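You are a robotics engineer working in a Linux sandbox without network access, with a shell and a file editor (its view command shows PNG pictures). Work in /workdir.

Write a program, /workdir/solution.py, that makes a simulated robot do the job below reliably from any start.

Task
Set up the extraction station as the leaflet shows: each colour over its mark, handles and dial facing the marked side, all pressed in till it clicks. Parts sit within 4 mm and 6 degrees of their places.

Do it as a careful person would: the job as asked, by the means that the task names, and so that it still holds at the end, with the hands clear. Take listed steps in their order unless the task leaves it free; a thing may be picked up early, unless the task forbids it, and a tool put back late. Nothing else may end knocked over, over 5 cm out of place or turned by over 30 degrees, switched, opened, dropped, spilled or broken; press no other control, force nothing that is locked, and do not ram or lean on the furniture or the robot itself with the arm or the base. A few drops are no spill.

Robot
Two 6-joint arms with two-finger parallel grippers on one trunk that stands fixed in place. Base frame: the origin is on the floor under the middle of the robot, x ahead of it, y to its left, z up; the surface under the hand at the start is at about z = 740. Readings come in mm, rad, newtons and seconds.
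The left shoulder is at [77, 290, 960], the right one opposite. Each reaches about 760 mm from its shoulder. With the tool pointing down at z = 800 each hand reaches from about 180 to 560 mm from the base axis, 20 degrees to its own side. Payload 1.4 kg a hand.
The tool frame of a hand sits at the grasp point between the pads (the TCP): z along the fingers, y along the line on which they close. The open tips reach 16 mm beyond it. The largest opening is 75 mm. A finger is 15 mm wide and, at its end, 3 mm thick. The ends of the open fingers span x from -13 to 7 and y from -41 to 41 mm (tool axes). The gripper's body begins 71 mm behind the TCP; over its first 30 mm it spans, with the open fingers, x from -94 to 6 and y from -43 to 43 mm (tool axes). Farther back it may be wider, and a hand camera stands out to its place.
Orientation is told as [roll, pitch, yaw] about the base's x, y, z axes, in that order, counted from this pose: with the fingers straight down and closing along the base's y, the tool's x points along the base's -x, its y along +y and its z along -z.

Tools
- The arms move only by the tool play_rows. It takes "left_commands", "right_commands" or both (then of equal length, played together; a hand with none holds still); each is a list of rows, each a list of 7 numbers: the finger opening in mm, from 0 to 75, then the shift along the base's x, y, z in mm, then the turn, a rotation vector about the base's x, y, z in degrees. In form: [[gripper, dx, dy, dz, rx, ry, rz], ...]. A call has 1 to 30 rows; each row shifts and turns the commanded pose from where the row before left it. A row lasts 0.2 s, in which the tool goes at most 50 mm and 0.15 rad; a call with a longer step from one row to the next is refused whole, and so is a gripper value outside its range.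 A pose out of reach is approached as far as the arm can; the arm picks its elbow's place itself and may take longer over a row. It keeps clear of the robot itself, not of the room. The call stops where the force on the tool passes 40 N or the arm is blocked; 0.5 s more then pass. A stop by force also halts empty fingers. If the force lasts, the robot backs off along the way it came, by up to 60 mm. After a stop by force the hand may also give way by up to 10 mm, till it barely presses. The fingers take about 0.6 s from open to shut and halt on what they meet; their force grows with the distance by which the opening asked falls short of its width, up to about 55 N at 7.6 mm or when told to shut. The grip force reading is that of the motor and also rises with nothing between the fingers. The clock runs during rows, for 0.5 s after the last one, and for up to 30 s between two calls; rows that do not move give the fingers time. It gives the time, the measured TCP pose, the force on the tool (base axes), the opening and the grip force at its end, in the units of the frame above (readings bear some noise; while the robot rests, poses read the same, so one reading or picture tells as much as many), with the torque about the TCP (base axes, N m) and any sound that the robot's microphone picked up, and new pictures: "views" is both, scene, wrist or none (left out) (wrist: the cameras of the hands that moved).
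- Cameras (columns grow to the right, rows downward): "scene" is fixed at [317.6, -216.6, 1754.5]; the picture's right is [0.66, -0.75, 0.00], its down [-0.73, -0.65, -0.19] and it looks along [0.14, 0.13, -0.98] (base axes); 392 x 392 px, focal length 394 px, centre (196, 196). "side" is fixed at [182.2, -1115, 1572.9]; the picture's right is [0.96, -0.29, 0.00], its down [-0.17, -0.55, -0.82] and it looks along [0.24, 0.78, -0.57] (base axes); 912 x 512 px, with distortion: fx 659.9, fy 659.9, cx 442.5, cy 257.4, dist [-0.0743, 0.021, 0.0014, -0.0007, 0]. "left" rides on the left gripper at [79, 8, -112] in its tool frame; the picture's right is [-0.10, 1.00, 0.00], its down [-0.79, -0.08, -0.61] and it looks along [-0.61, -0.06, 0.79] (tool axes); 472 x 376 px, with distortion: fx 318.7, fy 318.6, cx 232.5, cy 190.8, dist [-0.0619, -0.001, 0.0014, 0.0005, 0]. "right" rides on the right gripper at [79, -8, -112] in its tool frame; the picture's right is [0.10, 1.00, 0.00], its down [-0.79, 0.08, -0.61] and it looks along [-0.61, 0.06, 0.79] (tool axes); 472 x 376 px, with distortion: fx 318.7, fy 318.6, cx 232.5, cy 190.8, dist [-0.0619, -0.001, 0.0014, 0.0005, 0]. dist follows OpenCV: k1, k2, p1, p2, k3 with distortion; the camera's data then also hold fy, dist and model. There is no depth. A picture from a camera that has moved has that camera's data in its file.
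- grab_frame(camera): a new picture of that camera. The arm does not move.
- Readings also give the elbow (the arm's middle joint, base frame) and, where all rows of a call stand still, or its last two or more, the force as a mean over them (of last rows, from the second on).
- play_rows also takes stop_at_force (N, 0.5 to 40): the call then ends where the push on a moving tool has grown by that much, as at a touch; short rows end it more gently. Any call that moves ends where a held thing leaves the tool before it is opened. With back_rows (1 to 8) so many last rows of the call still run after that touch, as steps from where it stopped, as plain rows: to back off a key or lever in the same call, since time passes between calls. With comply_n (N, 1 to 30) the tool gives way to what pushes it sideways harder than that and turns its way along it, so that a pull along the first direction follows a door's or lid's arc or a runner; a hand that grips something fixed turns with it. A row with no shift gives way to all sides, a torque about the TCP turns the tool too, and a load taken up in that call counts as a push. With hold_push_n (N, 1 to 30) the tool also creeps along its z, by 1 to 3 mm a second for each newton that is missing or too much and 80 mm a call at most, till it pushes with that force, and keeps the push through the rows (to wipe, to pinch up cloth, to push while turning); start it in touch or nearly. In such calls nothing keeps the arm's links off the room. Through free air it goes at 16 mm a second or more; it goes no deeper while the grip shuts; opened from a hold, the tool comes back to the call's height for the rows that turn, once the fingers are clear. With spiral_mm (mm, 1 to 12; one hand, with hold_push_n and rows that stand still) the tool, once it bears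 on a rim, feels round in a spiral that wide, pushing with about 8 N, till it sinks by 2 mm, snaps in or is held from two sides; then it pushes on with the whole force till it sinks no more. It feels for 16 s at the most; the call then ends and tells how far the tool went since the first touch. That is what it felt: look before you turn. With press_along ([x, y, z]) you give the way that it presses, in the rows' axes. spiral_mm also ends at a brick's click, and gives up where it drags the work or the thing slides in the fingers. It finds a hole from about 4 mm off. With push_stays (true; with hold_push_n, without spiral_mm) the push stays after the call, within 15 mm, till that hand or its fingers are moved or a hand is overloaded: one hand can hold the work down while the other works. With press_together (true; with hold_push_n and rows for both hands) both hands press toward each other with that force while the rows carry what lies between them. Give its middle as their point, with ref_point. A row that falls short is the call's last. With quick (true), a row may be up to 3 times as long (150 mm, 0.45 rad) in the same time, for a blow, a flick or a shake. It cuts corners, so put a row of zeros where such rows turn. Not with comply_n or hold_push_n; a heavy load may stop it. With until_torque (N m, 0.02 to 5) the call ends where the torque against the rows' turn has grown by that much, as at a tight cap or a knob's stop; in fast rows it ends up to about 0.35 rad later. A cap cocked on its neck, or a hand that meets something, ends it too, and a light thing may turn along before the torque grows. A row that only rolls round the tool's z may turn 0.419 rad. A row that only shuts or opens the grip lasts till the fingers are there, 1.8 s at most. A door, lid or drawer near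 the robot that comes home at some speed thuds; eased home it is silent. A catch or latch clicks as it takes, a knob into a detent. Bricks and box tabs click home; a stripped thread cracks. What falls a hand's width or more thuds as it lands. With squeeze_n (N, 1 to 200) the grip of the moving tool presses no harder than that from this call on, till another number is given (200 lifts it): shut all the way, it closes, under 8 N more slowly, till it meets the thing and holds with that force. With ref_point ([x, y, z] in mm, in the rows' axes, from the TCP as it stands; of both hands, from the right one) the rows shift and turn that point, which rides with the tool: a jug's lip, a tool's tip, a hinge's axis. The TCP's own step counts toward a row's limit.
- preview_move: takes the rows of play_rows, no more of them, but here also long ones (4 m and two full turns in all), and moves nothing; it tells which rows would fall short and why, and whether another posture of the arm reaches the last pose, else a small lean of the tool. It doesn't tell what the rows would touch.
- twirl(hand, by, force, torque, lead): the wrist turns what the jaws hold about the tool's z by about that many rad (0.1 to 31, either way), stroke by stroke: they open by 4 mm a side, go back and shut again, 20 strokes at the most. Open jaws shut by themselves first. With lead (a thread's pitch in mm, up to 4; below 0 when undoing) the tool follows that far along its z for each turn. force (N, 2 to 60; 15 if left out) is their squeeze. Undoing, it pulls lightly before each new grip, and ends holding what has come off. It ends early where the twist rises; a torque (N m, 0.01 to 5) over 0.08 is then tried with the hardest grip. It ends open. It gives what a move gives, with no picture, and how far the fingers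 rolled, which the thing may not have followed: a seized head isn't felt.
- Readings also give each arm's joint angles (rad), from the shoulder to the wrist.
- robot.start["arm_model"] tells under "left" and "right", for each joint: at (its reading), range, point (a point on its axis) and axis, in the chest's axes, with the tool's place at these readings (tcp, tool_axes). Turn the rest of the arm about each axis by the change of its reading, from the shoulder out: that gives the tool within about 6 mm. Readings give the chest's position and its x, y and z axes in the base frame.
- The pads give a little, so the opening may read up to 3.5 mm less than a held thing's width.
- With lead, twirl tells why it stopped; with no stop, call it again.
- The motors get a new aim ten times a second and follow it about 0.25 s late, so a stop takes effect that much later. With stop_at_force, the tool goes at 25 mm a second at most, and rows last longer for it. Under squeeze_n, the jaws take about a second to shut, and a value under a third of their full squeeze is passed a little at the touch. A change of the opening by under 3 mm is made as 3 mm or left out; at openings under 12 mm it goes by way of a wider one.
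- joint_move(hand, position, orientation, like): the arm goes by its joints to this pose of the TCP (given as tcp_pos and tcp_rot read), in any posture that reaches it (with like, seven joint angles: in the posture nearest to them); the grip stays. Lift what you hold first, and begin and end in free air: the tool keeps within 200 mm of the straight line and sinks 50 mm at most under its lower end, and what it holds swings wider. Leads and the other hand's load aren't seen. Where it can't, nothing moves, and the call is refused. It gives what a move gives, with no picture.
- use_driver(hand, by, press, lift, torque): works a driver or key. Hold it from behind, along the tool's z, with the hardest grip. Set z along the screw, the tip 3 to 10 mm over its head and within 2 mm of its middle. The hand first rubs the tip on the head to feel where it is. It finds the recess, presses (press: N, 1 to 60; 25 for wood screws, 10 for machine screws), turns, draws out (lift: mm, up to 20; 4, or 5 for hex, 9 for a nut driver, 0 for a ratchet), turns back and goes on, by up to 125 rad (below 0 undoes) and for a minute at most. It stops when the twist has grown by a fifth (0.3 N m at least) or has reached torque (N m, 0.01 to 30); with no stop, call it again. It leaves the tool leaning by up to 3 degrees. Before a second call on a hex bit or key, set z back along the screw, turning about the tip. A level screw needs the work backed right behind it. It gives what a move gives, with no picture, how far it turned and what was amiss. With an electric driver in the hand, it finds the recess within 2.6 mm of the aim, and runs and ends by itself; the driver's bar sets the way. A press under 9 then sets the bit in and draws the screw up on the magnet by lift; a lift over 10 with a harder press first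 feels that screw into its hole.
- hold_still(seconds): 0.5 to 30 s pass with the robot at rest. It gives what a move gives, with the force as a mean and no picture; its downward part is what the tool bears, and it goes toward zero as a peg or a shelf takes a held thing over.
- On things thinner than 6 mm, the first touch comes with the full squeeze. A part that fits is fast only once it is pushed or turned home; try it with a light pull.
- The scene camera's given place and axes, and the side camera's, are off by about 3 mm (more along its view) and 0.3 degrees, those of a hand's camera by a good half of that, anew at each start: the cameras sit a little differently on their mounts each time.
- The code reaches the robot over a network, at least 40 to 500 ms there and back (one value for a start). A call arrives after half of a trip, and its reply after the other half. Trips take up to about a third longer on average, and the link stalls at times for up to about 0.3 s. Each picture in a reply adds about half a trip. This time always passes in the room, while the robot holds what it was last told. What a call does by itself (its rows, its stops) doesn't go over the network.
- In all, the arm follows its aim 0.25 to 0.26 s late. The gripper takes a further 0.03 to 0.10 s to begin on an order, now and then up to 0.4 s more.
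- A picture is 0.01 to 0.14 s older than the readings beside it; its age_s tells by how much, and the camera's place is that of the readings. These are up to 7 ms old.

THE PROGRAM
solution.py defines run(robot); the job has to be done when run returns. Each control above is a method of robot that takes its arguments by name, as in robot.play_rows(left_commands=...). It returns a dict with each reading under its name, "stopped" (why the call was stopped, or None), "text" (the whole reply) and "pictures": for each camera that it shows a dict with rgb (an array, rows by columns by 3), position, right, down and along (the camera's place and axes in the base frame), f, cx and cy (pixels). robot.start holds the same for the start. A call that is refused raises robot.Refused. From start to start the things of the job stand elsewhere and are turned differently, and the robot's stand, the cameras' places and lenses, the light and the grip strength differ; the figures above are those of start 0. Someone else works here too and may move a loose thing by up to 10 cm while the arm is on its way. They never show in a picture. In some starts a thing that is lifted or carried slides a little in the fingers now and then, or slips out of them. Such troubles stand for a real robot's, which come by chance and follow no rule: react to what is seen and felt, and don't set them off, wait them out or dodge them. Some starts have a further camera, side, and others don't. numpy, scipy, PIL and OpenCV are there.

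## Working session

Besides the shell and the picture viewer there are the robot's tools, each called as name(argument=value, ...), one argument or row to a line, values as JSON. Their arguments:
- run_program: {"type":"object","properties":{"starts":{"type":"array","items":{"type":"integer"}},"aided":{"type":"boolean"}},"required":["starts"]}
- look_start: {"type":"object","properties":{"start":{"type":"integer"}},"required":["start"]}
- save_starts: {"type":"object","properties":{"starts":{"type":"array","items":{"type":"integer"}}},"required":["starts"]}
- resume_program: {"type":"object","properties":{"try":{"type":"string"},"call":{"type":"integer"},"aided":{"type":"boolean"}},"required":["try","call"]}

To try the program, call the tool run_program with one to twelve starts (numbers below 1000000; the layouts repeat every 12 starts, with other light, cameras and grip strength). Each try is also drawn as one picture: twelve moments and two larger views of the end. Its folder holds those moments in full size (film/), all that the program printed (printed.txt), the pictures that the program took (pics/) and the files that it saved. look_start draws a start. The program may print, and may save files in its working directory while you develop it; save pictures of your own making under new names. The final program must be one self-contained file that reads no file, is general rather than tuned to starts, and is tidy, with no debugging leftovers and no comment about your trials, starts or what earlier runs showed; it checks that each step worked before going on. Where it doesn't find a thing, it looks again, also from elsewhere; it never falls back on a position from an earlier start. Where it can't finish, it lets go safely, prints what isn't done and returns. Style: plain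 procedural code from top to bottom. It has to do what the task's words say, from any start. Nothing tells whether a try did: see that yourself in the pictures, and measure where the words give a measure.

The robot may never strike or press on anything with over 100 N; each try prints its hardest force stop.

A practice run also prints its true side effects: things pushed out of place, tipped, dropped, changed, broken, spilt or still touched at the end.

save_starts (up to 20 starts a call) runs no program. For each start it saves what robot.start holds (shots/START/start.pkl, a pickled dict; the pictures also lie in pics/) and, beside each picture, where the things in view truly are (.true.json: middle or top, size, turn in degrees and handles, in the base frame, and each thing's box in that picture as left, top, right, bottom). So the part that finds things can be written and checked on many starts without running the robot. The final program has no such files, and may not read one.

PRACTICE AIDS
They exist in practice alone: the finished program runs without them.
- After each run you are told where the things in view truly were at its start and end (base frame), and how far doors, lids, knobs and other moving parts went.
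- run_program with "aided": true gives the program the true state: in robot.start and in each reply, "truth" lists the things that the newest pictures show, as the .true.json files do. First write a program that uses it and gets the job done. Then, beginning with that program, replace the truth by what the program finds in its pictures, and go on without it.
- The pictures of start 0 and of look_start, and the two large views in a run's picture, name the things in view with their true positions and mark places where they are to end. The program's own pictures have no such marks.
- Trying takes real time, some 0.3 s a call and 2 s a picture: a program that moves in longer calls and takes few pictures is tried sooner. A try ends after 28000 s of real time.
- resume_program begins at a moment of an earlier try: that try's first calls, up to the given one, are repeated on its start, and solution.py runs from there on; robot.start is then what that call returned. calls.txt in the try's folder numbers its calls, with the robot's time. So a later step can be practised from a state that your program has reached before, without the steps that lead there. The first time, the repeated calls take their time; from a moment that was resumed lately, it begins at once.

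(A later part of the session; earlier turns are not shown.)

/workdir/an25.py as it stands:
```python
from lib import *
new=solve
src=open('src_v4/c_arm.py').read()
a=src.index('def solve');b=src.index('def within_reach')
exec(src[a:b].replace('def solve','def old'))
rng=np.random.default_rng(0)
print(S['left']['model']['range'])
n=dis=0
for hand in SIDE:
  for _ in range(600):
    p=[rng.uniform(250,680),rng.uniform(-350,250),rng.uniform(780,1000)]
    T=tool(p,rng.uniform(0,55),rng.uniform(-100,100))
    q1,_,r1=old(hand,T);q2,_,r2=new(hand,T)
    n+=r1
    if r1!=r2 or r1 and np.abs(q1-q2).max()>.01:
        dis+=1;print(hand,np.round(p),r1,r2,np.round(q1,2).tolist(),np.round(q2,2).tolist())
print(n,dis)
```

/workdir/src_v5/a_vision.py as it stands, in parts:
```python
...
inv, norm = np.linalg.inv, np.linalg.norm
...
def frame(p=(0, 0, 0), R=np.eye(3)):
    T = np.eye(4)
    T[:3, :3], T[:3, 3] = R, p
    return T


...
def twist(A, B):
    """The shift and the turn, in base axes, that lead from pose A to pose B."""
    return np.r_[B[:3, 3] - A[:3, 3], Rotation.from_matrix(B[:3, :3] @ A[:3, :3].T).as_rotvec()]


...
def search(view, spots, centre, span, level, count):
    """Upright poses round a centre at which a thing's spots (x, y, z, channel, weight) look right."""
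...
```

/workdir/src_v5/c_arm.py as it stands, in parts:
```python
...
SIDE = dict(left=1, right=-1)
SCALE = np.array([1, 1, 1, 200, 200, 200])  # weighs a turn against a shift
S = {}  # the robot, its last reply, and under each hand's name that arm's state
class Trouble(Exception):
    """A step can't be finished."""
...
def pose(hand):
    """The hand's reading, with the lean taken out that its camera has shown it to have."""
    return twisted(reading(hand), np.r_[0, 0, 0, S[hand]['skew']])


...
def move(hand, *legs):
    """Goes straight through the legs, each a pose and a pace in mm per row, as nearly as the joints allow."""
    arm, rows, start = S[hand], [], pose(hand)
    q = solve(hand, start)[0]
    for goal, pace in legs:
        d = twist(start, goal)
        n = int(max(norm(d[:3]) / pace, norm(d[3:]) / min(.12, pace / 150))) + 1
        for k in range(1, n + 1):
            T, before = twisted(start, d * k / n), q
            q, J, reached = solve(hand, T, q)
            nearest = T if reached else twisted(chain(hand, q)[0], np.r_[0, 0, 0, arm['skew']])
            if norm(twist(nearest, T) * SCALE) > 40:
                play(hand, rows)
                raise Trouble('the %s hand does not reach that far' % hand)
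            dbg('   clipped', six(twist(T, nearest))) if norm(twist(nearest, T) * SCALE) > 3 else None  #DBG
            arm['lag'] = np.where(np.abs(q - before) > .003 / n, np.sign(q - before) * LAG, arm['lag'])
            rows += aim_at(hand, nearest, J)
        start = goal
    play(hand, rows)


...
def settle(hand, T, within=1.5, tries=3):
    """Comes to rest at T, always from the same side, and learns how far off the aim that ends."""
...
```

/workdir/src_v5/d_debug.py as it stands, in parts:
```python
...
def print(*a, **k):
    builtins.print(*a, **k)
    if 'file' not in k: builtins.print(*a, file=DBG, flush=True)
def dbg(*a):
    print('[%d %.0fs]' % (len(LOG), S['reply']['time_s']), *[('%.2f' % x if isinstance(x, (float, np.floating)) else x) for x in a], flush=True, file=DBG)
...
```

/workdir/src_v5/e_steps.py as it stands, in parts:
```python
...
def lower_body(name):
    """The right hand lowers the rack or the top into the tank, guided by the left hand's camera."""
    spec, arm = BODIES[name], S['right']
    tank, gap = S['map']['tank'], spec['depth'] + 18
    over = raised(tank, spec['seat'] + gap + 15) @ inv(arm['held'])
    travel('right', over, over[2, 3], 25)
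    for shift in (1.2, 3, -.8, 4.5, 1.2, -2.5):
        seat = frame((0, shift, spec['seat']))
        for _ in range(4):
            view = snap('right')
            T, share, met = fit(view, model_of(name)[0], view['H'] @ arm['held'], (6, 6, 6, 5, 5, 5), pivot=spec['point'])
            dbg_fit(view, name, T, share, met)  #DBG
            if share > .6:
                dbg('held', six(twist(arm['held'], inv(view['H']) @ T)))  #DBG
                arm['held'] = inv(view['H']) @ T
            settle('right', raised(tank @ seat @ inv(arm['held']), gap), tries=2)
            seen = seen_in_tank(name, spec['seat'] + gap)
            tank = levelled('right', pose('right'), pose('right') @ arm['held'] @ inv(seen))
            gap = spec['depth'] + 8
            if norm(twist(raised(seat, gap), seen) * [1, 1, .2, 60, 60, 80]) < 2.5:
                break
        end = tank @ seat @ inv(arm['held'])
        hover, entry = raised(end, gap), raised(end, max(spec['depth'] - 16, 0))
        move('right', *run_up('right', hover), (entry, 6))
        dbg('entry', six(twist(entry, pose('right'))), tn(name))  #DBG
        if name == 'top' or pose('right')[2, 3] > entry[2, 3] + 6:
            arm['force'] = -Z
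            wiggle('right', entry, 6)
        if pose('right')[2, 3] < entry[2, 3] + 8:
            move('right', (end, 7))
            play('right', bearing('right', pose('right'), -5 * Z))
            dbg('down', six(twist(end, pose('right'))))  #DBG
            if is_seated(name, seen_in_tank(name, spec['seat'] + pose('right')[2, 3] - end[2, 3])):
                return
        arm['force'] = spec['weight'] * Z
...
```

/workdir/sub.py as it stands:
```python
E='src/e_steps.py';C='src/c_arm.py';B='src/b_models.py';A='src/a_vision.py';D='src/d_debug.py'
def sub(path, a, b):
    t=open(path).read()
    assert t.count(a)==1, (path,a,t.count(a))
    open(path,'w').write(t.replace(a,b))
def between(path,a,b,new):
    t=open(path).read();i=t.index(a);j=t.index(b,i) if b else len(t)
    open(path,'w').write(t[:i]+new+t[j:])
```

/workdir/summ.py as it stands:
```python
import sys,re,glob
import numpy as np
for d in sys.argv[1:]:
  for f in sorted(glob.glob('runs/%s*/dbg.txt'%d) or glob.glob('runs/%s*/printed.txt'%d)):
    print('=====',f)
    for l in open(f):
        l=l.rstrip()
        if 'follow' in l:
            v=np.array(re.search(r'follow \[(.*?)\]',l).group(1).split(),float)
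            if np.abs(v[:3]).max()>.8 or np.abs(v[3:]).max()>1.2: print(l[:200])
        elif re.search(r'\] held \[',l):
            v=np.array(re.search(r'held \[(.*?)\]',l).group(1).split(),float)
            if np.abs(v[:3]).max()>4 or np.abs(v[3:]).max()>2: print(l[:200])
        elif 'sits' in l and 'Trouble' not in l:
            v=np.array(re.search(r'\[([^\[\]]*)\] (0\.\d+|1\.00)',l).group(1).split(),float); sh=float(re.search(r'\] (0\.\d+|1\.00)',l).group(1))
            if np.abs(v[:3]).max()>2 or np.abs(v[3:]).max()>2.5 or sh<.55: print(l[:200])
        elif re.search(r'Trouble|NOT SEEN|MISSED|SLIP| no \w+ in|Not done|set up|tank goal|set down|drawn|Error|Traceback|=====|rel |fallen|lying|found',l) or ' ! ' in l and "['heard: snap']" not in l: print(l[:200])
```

View /workdir/runs/029_start28/film.png

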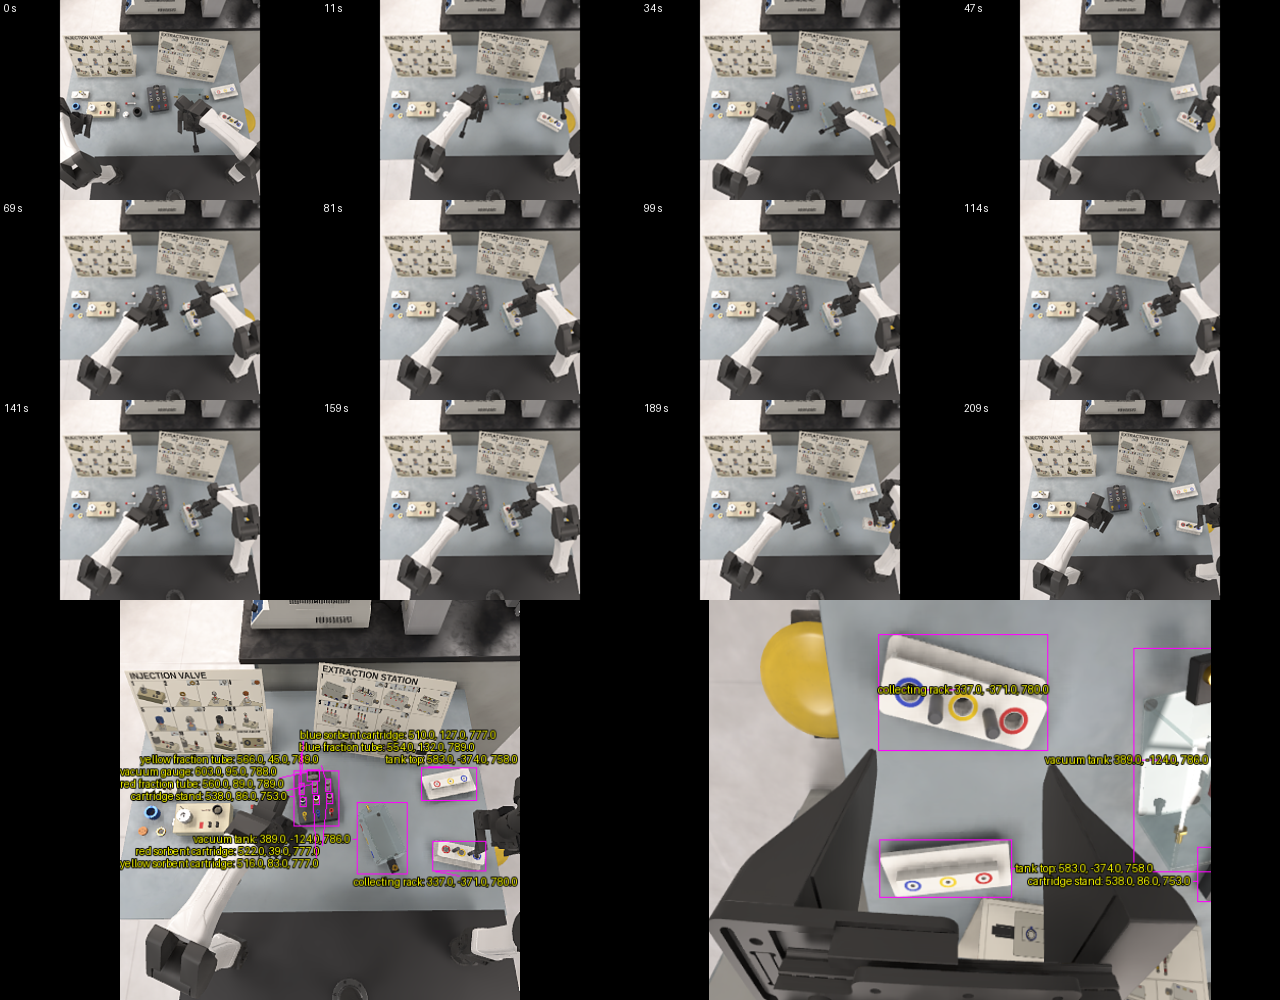

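```bash
cd /workdir; cat > an26.py <<'EOF'
import re,glob,sys
import numpy as np
np.set_printoptions(precision=1,suppress=True,linewidth=220)
rows={'rack':[],'top':[]}
for f in sorted(glob.glob('runs/02[4-9]*/dbg.txt')+glob.glob('runs/03*/dbg.txt')):
    L=open(f).read().split('\n')
    for i,l in enumerate(L):
        if re.search(r'\] entry \[',l) and '] rel' in L[i-1]:
            name='rack' if ' rack ' in L[i-2] else 'top'
            r=L[i-1]
            v=re.findall(r'\[([-\d\. ]+)\]',r.split('rel')[1])
            t=re.findall(r'\(\[([^\]]*)\], ([-\d\.]+), (\d+)\)',r)
            if len(t)<2: continue
            rel=np.array(v[0].split(),float);rp=np.array(v[1].split(),float)
            b=np.array(t[0][0].split(','),float);tk=np.array(t[1][0].split(','),float);yaw=np.radians(float(t[1][1]))
            R=np.array([[np.cos(yaw),-np.sin(yaw)],[np.sin(yaw),np.cos(yaw)]])
            d=R.T@(b-tk)[:2]-([-7.7,1.0] if name=='rack' else [-9.5,1.0])
            e=np.array(re.search(r'entry \[(.*?)\]',l).group(1).split(),float)
            sh=L[i-2].split()[-2]
            nxt=[x for x in L[i+1:i+3] if 'down' in x]
            print(f.split('/')[1],name,'seen',rel,rp,'true',d,round(b[2]-(780 if name=='rack' else 758)),'share',sh,'entry',e[:3],'CAUGHT' if e[2]>5 else '', 'in' if nxt else 'OUT')
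            rows[name].append(np.r_[rel[:2],d])
for n in rows:
    a=np.array(rows[n]);print(n,len(a),'seen-true',(a[:,:2]-a[:,2:]).mean(0),(a[:,:2]-a[:,2:]).std(0))
EOF
python3 an26.py | grep "rack\|seen-true"
```

```text
026_start16 rack seen [ -0.2   0.9 100.3] [-0.   0.2  0.1] true [-0.5 -0.4] 101 share 0.86 entry [0.2 1.3 0.7]  in
026_start18 rack seen [-0.9  2.6 99.9] [0.7 0.5 0.4] true [-1.4  0.7] 101 share 0.78 entry [-0.4  1.4  1.4]  in
026_start19 rack seen [ -1.4   0.6 100.6] [0.1 0.4 0.2] true [-2.3  0.9] 101 share 0.62 entry [0.1 1.5 0.6]  in
026_start2 rack seen [ -0.5   0.9 101.3] [-0.   0.6  0.7] true [-0.5 -0.1] 102 share 0.74 entry [0.6 0.8 0.2]  in
026_start20 rack seen [ 0.4  1.8 99.5] [0.  0.2 0.3] true [-0.1  0.9] 101 share 0.80 entry [0.4 0.7 0.8]  in
026_start21 rack seen [-0.2 -0.2 99.7] [-0.3 -0.   0.2] true [-2.1 -0.5] 101 share 0.68 entry [-0.   0.8 -0.6]  in
026_start22 rack seen [ -0.4   0.8 100.8] [ 0.1 -0.1  0.1] true [-0.8 -0.9] 102 share 0.87 entry [1.1 0.5 0.8]  in
026_start23 rack seen [-0.   1.7 99.4] [-0.1  0.   0.3] true [-0.7  2.2] 100 share 0.59 entry [0.1 0.7 0.6]  in
026_start24 rack seen [ -1.4   0.4 100.6] [-0.   0.4  0.4] true [-2.1 -0.6] 102 share 0.80 entry [-0.8 -0.   0.7]  in
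026_start25 rack seen [  0.2   2.9 100.2] [ 0.5  0.  -0.1] true [-0.8  2.1] 101 share 0.70 entry [-0.3 -0.5  1.4]  in
026_start26 rack seen [  0.2   1.1 100.8] [ 0.  -0.1  0.3] true [-0.5 -0.3] 101 share 0.86 entry [-0.8  0.4  1.2]  in
026_start27 rack seen [ -0.6   1.  101.2] [ 0.  -0.1  0.1] true [-0.8 -0.6] 102 share 0.75 entry [0.6 0.5 0.3]  in
028_start28 rack seen [ -0.4   1.9 100.7] [ 0.1  0.3 -0.4] true [-0.8  1.9] 101 share 0.57 entry [0.4 1.3 1.2]  in
028_start29 rack seen [-0.1  0.1 99.7] [0.4 0.4 0.7] true [-0.2 -2.5] 101 share 0.79 entry [ 0.4 -0.2  0. ]  in
028_start30 rack seen [ -0.8   2.5 100.4] [ 0.8  0.1 -0.3] true [-1.4  0.7] 101 share 0.67 entry [0.5 0.5 0.5]  in
028_start31 rack seen [ -1.    0.5 101.1] [ 0.  -0.1 -0.5] true [-2.5 -2.1] 103 share 0.88 entry [-0.5  0.6  0.9]  in
028_start32 rack seen [ -0.8   2.3 100.3] [ 0.2 -0.   0.1] true [-1.4  0.4] 101 share 0.78 entry [ 0.6  0.2 -0.1]  in
028_start33 rack seen [-0.6  3.2 99.8] [ 0.2  0.  -0.1] true [-1.7  0.6] 102 share 0.78 entry [-0.2 -0.   5.8] CAUGHT in
028_start34 rack seen [ -0.6   1.7 100.4] [ 0.1  0.2 -0.1] true [-1.4  0.2] 101 share 0.72 entry [0.8 0.3 1.1]  in
028_start35 rack seen [ 0.   1.8 99.8] [ 0.2  0.1 -0.4] true [-0.1  1.1] 100 share 0.63 entry [ 0.3  0.3 -0.9]  in
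028_start36 rack seen [ -1.2   1.5 101.4] [-0.   0.1  0. ] true [-2.6  0.5] 103 share 0.84 entry [-0.6  0.2  0.4]  in
028_start37 rack seen [ -0.8   2.2 100.4] [ 0.4 -0.2  0. ] true [-1.4  0.2] 101 share 0.64 entry [ 0.4  0.5 -0.4]  in
028_start39 rack seen [-0.7  1.6 99.9] [ 0.1  0.1 -0. ] true [-1.3  0.8] 101 share 0.81 entry [0.2 0.1 0.8]  in
029_start28 rack seen [  0.    1.6 100.7] [ 0.2 -0.1 -0.2] true [-0.8  1.9] 101 share 0.58 entry [-0.2  3.1 12.5] CAUGHT OUT
029_start28 rack seen [  1.1   3.6 100.3] [-0.1 -0.5  0.3] true [-0.2  3.8] 100 share 0.53 entry [ 0.7  1.6 14.5] CAUGHT OUT
029_start28 rack seen [  0.6  -1.9 100.1] [-0.3 -0.4  0.7] true [-0.8 -1.2] 100 share 0.58 entry [0.1 1.3 0.6]  in
029_start28 rack seen [ 0.9  4.6 99.8] [ 0.6 -0.3 -0.1] true [-1.1  4.1] 100 share 0.58 entry [ 0.9  1.8 14.1] CAUGHT OUT
029_start28 rack seen [ -1.7   1.  102.2] [-0.1  0.8 -0.4] true [-2.1  1.3] 102 share 0.55 entry [-0.   1.4 -0.7]  in
029_start28 rack seen [  0.4  -1.7 100.3] [-0.1  0.1  0.1] true [-0.8 -1.2] 100 share 0.56 entry [-0.2  0.1 -1. ]  in
029_start34 rack seen [  0.1   1.7 100.8] [0.  0.5 0.8] true [0.8 0.6] 102 share 0.73 entry [-0.2  0.1 -0.3]  in
029_start35 rack seen [-0.2  1.3 99.6] [0.4 0.1 0.4] true [-0.5 -0.1] 100 share 0.65 entry [1.2 0.2 0. ]  in
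029_start38 rack seen [ -0.1   0.4 101.5] [-0.9 -0.1 -0. ] true [-0.2  0.8] 102 share 0.69 entry [0.5 1.1 0.1]  in
029_start40 rack seen [  0.4   0.3 101.7] [0.4 0.3 0.7] true [-0.2 -2.5] 103 share 0.83 entry [1.6 0.6 0.7]  in
029_start41 rack seen [ 0.5  1.5 99.8] [0.4 0.2 0.2] true [ 0.4 -0.6] 101 share 0.68 entry [-0.2  0.5  1.1]  in
029_start42 rack seen [ -1.    2.8 101.4] [ 0.5 -0.1 -0.3] true [-1.9  2. ] 102 share 0.69 entry [-0.6  0.1 -0. ]  in
029_start43 rack seen [ -0.6   2.2 100.5] [0.2 0.3 0.1] true [-1.4  0.7] 101 share 0.67 entry [1.  0.1 0.3]  in
029_start44 rack seen [-0.1  1.9 99.9] [-0.2  0.1  0.5] true [-0.5 -0. ] 101 share 0.84 entry [ 0.9 -0.1  0.8]  in
029_start45 rack seen [-0.7  0.1 99.7] [-0.2  0.1  0.2] true [-1.2 -0.9] 101 share 0.78 entry [-0.4  0.7  0.8]  in
029_start46 rack seen [ -1.3   2.  101.3] [-0.1  0.1  0. ] true [-1.4  0.4] 102 share 0.87 entry [0.5 0.2 0. ]  in
029_start47 rack seen [ -1.5   1.3 100.5] [-0.5 -0.  -0.4] true [-2.7 -0.2] 101 share 0.63 entry [ 0.2 -0.2  0.7]  in
rack 40 seen-true [0.7 1.1] [0.5 1. ]
top 34 seen-true [-1.1  1.7] [0.5 0.7]
```

```bash
cd /workdir; grep -c clipped runs/029*/dbg.txt; for s in 34 35 38 40 41 42 43 44 45 46 47; do python3 summ.py 029_start$s | grep -v "=====.*calls\|rel \|no rack in\|set up" | cut -c1-170; grep clipped runs/029_start$s/dbg.txt | tail -3; done
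```

```text
runs/029_start28/dbg.txt:36
runs/029_start34/dbg.txt:2
runs/029_start35/dbg.txt:0
runs/029_start38/dbg.txt:0
runs/029_start40/dbg.txt:0
runs/029_start41/dbg.txt:0
runs/029_start42/dbg.txt:0
runs/029_start43/dbg.txt:0
runs/029_start44/dbg.txt:0
runs/029_start45/dbg.txt:0
runs/029_start46/dbg.txt:2
runs/029_start47/dbg.txt:0
===== runs/029_start34/dbg.txt
[3 3s]   no top in #3
[4 7s]   no top in #4
[10 20s] tank goal [405. -90.] -158.00 lift 30.00
[17 33s] set down tank [([408.0, -89.0, 786.0], -159.0, 0)]
[84 182s]   no top in #30
[88 194s] drawn [([486.0, -343.0, 758.0], -108.0, 0)] [-3.4  2.6 -1.6  0.9  0.5  0.4]
[145 329s]    follow [-0.7  0.3 -0.2  0.3  0.7 -1.4] 12.90 [([434.0, 2.0, 918.0], -161.0, 1)]
[190 429s]    follow [-0.3 -1.3  0.1 -1.   0.4 -0. ] 13.80 [([436.0, -3.0, 928.0], -160.0, 1)]
[105 238s]    clipped [-1.4 -0.8 -1.4  0.4 -0.7 -0. ]
[105 238s]    clipped [-3.9 -2.2 -4.1  1.3 -2.2 -0. ]
===== runs/029_start35/dbg.txt
[3 3s]   no top in #3
[4 6s]   no top in #4
[10 18s] tank goal [405. -75.] -158.00 lift 105.00
[17 34s] set down tank [([395.0, -92.0, 786.0], -160.0, 0)]
[85 182s]   no top in #32
[89 193s] drawn [([484.0, -338.0, 758.0], -111.0, 0)] [ 2.1  2.4 -0.8  0.2 -0.6 -0. ]
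[113 250s]    follow [-0.2  0.9 -0.1  1.1  0.4  0.2] 12.90 [([328.0, -37.0, 917.0], -160.0, 1)]
[130 283s]    follow [-0.4  1.   0.1  1.6  0.5  0.8] 12.90 [([379.0, -15.0, 921.0], -160.0, 2)]
[134 293s]   MISSED yellow stopcock
[138 299s]   MISSED yellow stopcock
[142 306s]   MISSED yellow stopcock
[161 346s]   MISSED red stopcock
[165 352s]   MISSED red stopcock
[170 362s]   MISSED red stopcock
[174 368s]   MISSED red stopcock
[237 501s]   MISSED gauge
[241 510s]   MISSED gauge
[245 519s]   MISSED gauge
===== runs/029_start38/dbg.txt
[3 3s]   no top in #3
[9 19s] tank goal [405. -90.] -158.00 lift 30.00
[16 33s] set down tank [([388.0, -99.0, 786.0], -160.0, 0)]
[83 191s]   no top in #32
[87 205s] drawn [([483.0, -339.0, 758.0], -110.0, 0)] [ 0.6  2.2 -0.5  0.1 -0.1  0.2]
[132 320s]   MISSED yellow stopcock
[134 322s]    follow [-0.4  0.2  0.6 -0.   0.8 -8.2] 12.80 [([396.0, -94.0, 888.0], -169.0, 1)]
===== runs/029_start40/dbg.txt
[3 3s]   no top in #3
[4 6s]   no top in #4
[10 19s] tank goal [ 405. -105.] -158.00 lift 30.00
[17 32s] set down tank [([391.0, -121.0, 786.0], -161.0, 0)]
[84 176s]   no top in #34
[88 187s] drawn [([485.0, -341.0, 758.0], -112.0, 0)] [ 1.4  3.4 -2.1  0.6 -0.1 -0.1]
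[153 340s]   MISSED red stopcock
[173 385s]    follow [-1.  -0.3  0.  -0.3  1.3  0. ] 13.60 [([331.0, -71.0, 923.0], -162.0, 5)]
===== runs/029_start41/dbg.txt
[3 3s]   no top in #3
[4 6s]   no top in #4
[11 21s] tank goal [405. -75.] -158.00 lift 30.00
[18 33s] set down tank [([391.0, -82.0, 786.0], -161.0, 0)]
[85 179s]   no top in #33
[89 191s] drawn [([483.0, -338.0, 758.0], -113.0, 0)] [ 2.2  1.7 -1.   0.3 -0.1 -0.1]
[165 365s]    follow [-0.6 -1.6  1.  -1.3  0.8 -0. ] 13.80 [([332.0, -31.0, 924.0], -163.0, 6)]
[166 367s]    follow [-0.5 -1.   0.  -0.7  0.6 -0. ] 13.80 [([358.0, -94.0, 930.0], -163.0, 2)]
[180 399s]    follow [-1.4 -0.4  0.1 -0.5  1.9  0. ] 13.30 [([374.0, -10.0, 926.0], -161.0, 6)]
[181 400s]    follow [-0.2 -1.  -0.1 -0.9  0.1  0. ] 13.30 [([403.0, -77.0, 932.0], -161.0, 3)]
[182 404s]    follow [-0.1 -2.  -0.2 -1.9  0.2  0. ] 13.30 [([400.0, -79.0, 922.0], -161.0, 3)]
[200 447s]   MISSED red cartridge
[202 449s]    follow [-0.6 -4.   0.6 -4.4  0.8 -0. ] 13.10 [([446.0, -65.0, 928.0], -162.0, 5)]
===== runs/029_start42/dbg.txt
[3 3s]   no top in #3
[4 8s]   no top in #4
[10 22s] tank goal [405. -90.] -158.00 lift 105.00
[17 40s] set down tank [([392.0, -101.0, 786.0], -157.0, 0)]
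[85 198s]   no top in #35
[89 214s] drawn [([486.0, -338.0, 758.0], -110.0, 0)] [-3.1  2.  -2.7  0.3  0.5 -0.1]
[90 217s]   no top in #37
[130 318s]    follow [-0.2  1.3 -0.3  1.5  0.5 -0.1] 12.80 [([373.0, -28.0, 912.0], -158.0, 1)]
===== runs/029_start43/dbg.txt
[3 3s]   no top in #3
[4 6s]   no top in #4
[10 18s] tank goal [405. -90.] -158.00 lift 30.00
[17 30s] set down tank [([393.0, -111.0, 786.0], -157.0, 0)]
[83 164s]   no top in #33
[87 174s] drawn [([485.0, -341.0, 758.0], -110.0, 0)] [ 0.3  3.7 -2.9  0.6  0.1  0.2]
===== runs/029_start44/dbg.txt
[3 3s]   no top in #3
[4 8s]   no top in #4
[10 22s] tank goal [405. -90.] -158.00 lift 105.00
[17 39s] set down tank [([393.0, -99.0, 786.0], -159.0, 0)]
[83 191s]   no top in #30
[87 205s] drawn [([481.0, -340.0, 758.0], -108.0, 0)] [ 1.4  3.5 -0.8  0.4  0.   0.2]
[115 278s]   MISSED blue stopcock
===== runs/029_start45/dbg.txt
[3 3s]   no top in #3
[4 8s]   no top in #4
[11 25s] tank goal [405. -90.] -158.00 lift 105.00
[18 43s] set down tank [([395.0, -98.0, 786.0], -153.0, 0)]
[89 224s]   no top in #37
[94 239s] drawn [([486.0, -336.0, 758.0], -107.0, 0)] [-0.1  1.9 -0.2  0.3 -0.3  0.3]
[154 398s]   MISSED red stopcock
[223 573s]   MISSED gauge
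[227 580s]   MISSED gauge
===== runs/029_start46/dbg.txt
[3 3s]   no top in #3
[4 6s]   no top in #4
[10 19s] tank goal [405. -90.] -158.00 lift 30.00
[17 31s] set down tank [([388.0, -90.0, 786.0], -159.0, 0)]
[85 180s]   no top in #30
[89 192s] drawn [([491.0, -340.0, 758.0], -110.0, 0)] [-6.2  3.1 -3.2  0.8  0.7  0.5]
[98 215s] held [-0.8 -0.1  6.5  0.2 -1.6 -0.3]
[105 231s]    clipped [-1.2 -0.7 -1.4  0.4 -0.7 -0. ]
[105 231s]    clipped [-3.7 -2.2 -4.6  1.3 -2.2 -0.1]
===== runs/029_start47/dbg.txt
[3 3s]   no top in #3
[4 7s]   no top in #4
[10 20s] tank goal [405. -75.] -158.00 lift 105.00
[17 36s] set down tank [([393.0, -91.0, 786.0], -159.0, 0)]
[90 209s]   no top in #35
[94 221s] drawn [([484.0, -337.0, 758.0], -109.0, 0)] [ 1.4  2.2 -0.9  0.3 -0.2  0.3]
[118 283s]    follow [ 0.3  0.7 -0.1  1.  -0.1 -1.4] 12.90 [([324.0, -34.0, 916.0], -159.0, 0)]
[120 287s]    follow [ 0.1  0.9 -0.1  1.2  0.  -0.1] 12.90 [([354.0, -99.0, 879.0], -159.0, 2)]
[123 293s]   MISSED blue stopcock
[127 299s]   MISSED blue stopcock
[132 310s]   MISSED blue stopcock
[138 324s]   MISSED blue stopcock
[140 326s]    follow [ 0.2 -0.3 -0.3 -0.7  0.2 -2. ] 12.90 [([356.0, -97.0, 885.0], -160.0, 1)]
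[143 335s]   MISSED blue stopcock
[145 337s]    follow [-0.3  0.4 -0.2  0.4 -0.1  1.6] 12.90 [([353.0, -98.0, 884.0], -158.0, 1)]
[247 577s]   MISSED gauge
```

```bash
cd /workdir; cat > /tmp/e.py <<'EOF'
exec(open('/workdir/sub.py').read())
sub(C,"SCALE = np.array([1, 1, 1, 200, 200, 200])","SCALE = np.array([1, 1, 1, 70, 70, 70])")
sub(C,"if norm(twist(nearest, T) * SCALE) > 40:","if norm(twist(nearest, T) * SCALE) > 30:")
sub(E,"""    tank, gap = S['map']['tank'], spec['depth'] + 18
""","""    tank, gap, as_taken = S['map']['tank'], spec['depth'] + 18, arm['held']
""")
sub(E,"""    for shift in (1.2, 3, -.8, 4.5, 1.2, -2.5):
        seat = frame((0, shift, spec['seat']))
""","""    for shift in (1.2, -.8, 3.2, .2, 2.2, -2.8):
        seat = frame((-.8, shift, spec['seat']))
""")
sub(E,"""                arm['held'] = inv(view['H']) @ T
            settle(""","""                arm['held'] = inv(view['H']) @ T
            if norm(twist(as_taken, arm['held'])[3:]) > .15:
                raise Trouble('it has swung in the fingers')
            settle(""")
sub(E,"""        if name == 'top' or pose('right')[2, 3] > entry[2, 3] + 6:
""","""        if name == 'top':
""")
EOF
python3 /tmp/e.py; python3 build.py e_steps.py; OMP_NUM_THREADS=1 python3 an25.py | tail -8; grep -h "\] held \[" runs/02[6-9]*/dbg.txt | awk -F'[][]' '{print $4}' | awk '{m=sqrt($4*$4+$5*$5+$6*$6); if (m>2) print m, $0}'
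```

```text
1461 lines
[[-2.58309, 3.01942], [-1.53589, 2.05949], [0.0, 0.0], [0.03491, 3.05433], [-1.53589, 1.53589], [0.03491, 3.10669], [-2.05949, 2.05949]]
right [ 303. -143.  901.] False True [0.71, 0.22, 1.9, 1.23, 2.03, 2.02] [0.7, 0.22, 1.9, 1.23, 2.03, 2.01]
right [ 310. -324.  825.] False True [-0.38, 0.29, 2.22, 0.92, 0.91, -2.03] [-0.38, 0.29, 2.23, 0.91, 0.91, -2.01]
right [ 612. -101.  920.] False True [0.42, 1.06, 0.53, 1.01, 1.97, 0.59] [0.42, 1.06, 0.53, 1.01, 1.97, 0.59]
534 3
5.20384  0.   0.2  2.1 -0.2 -0.  -5.2
2.22261  1.6  1.3  6.9  0.3 -2.2 -0.1
10.386 -11.2  -0.5  -1.3   0.3 -10.3   1.3
13.4019 -13.3  -0.4  -4.2  -0.4 -13.1   2.8
9.29785 -8.5 -1.6 -4.   0.4 -9.   2.3
```

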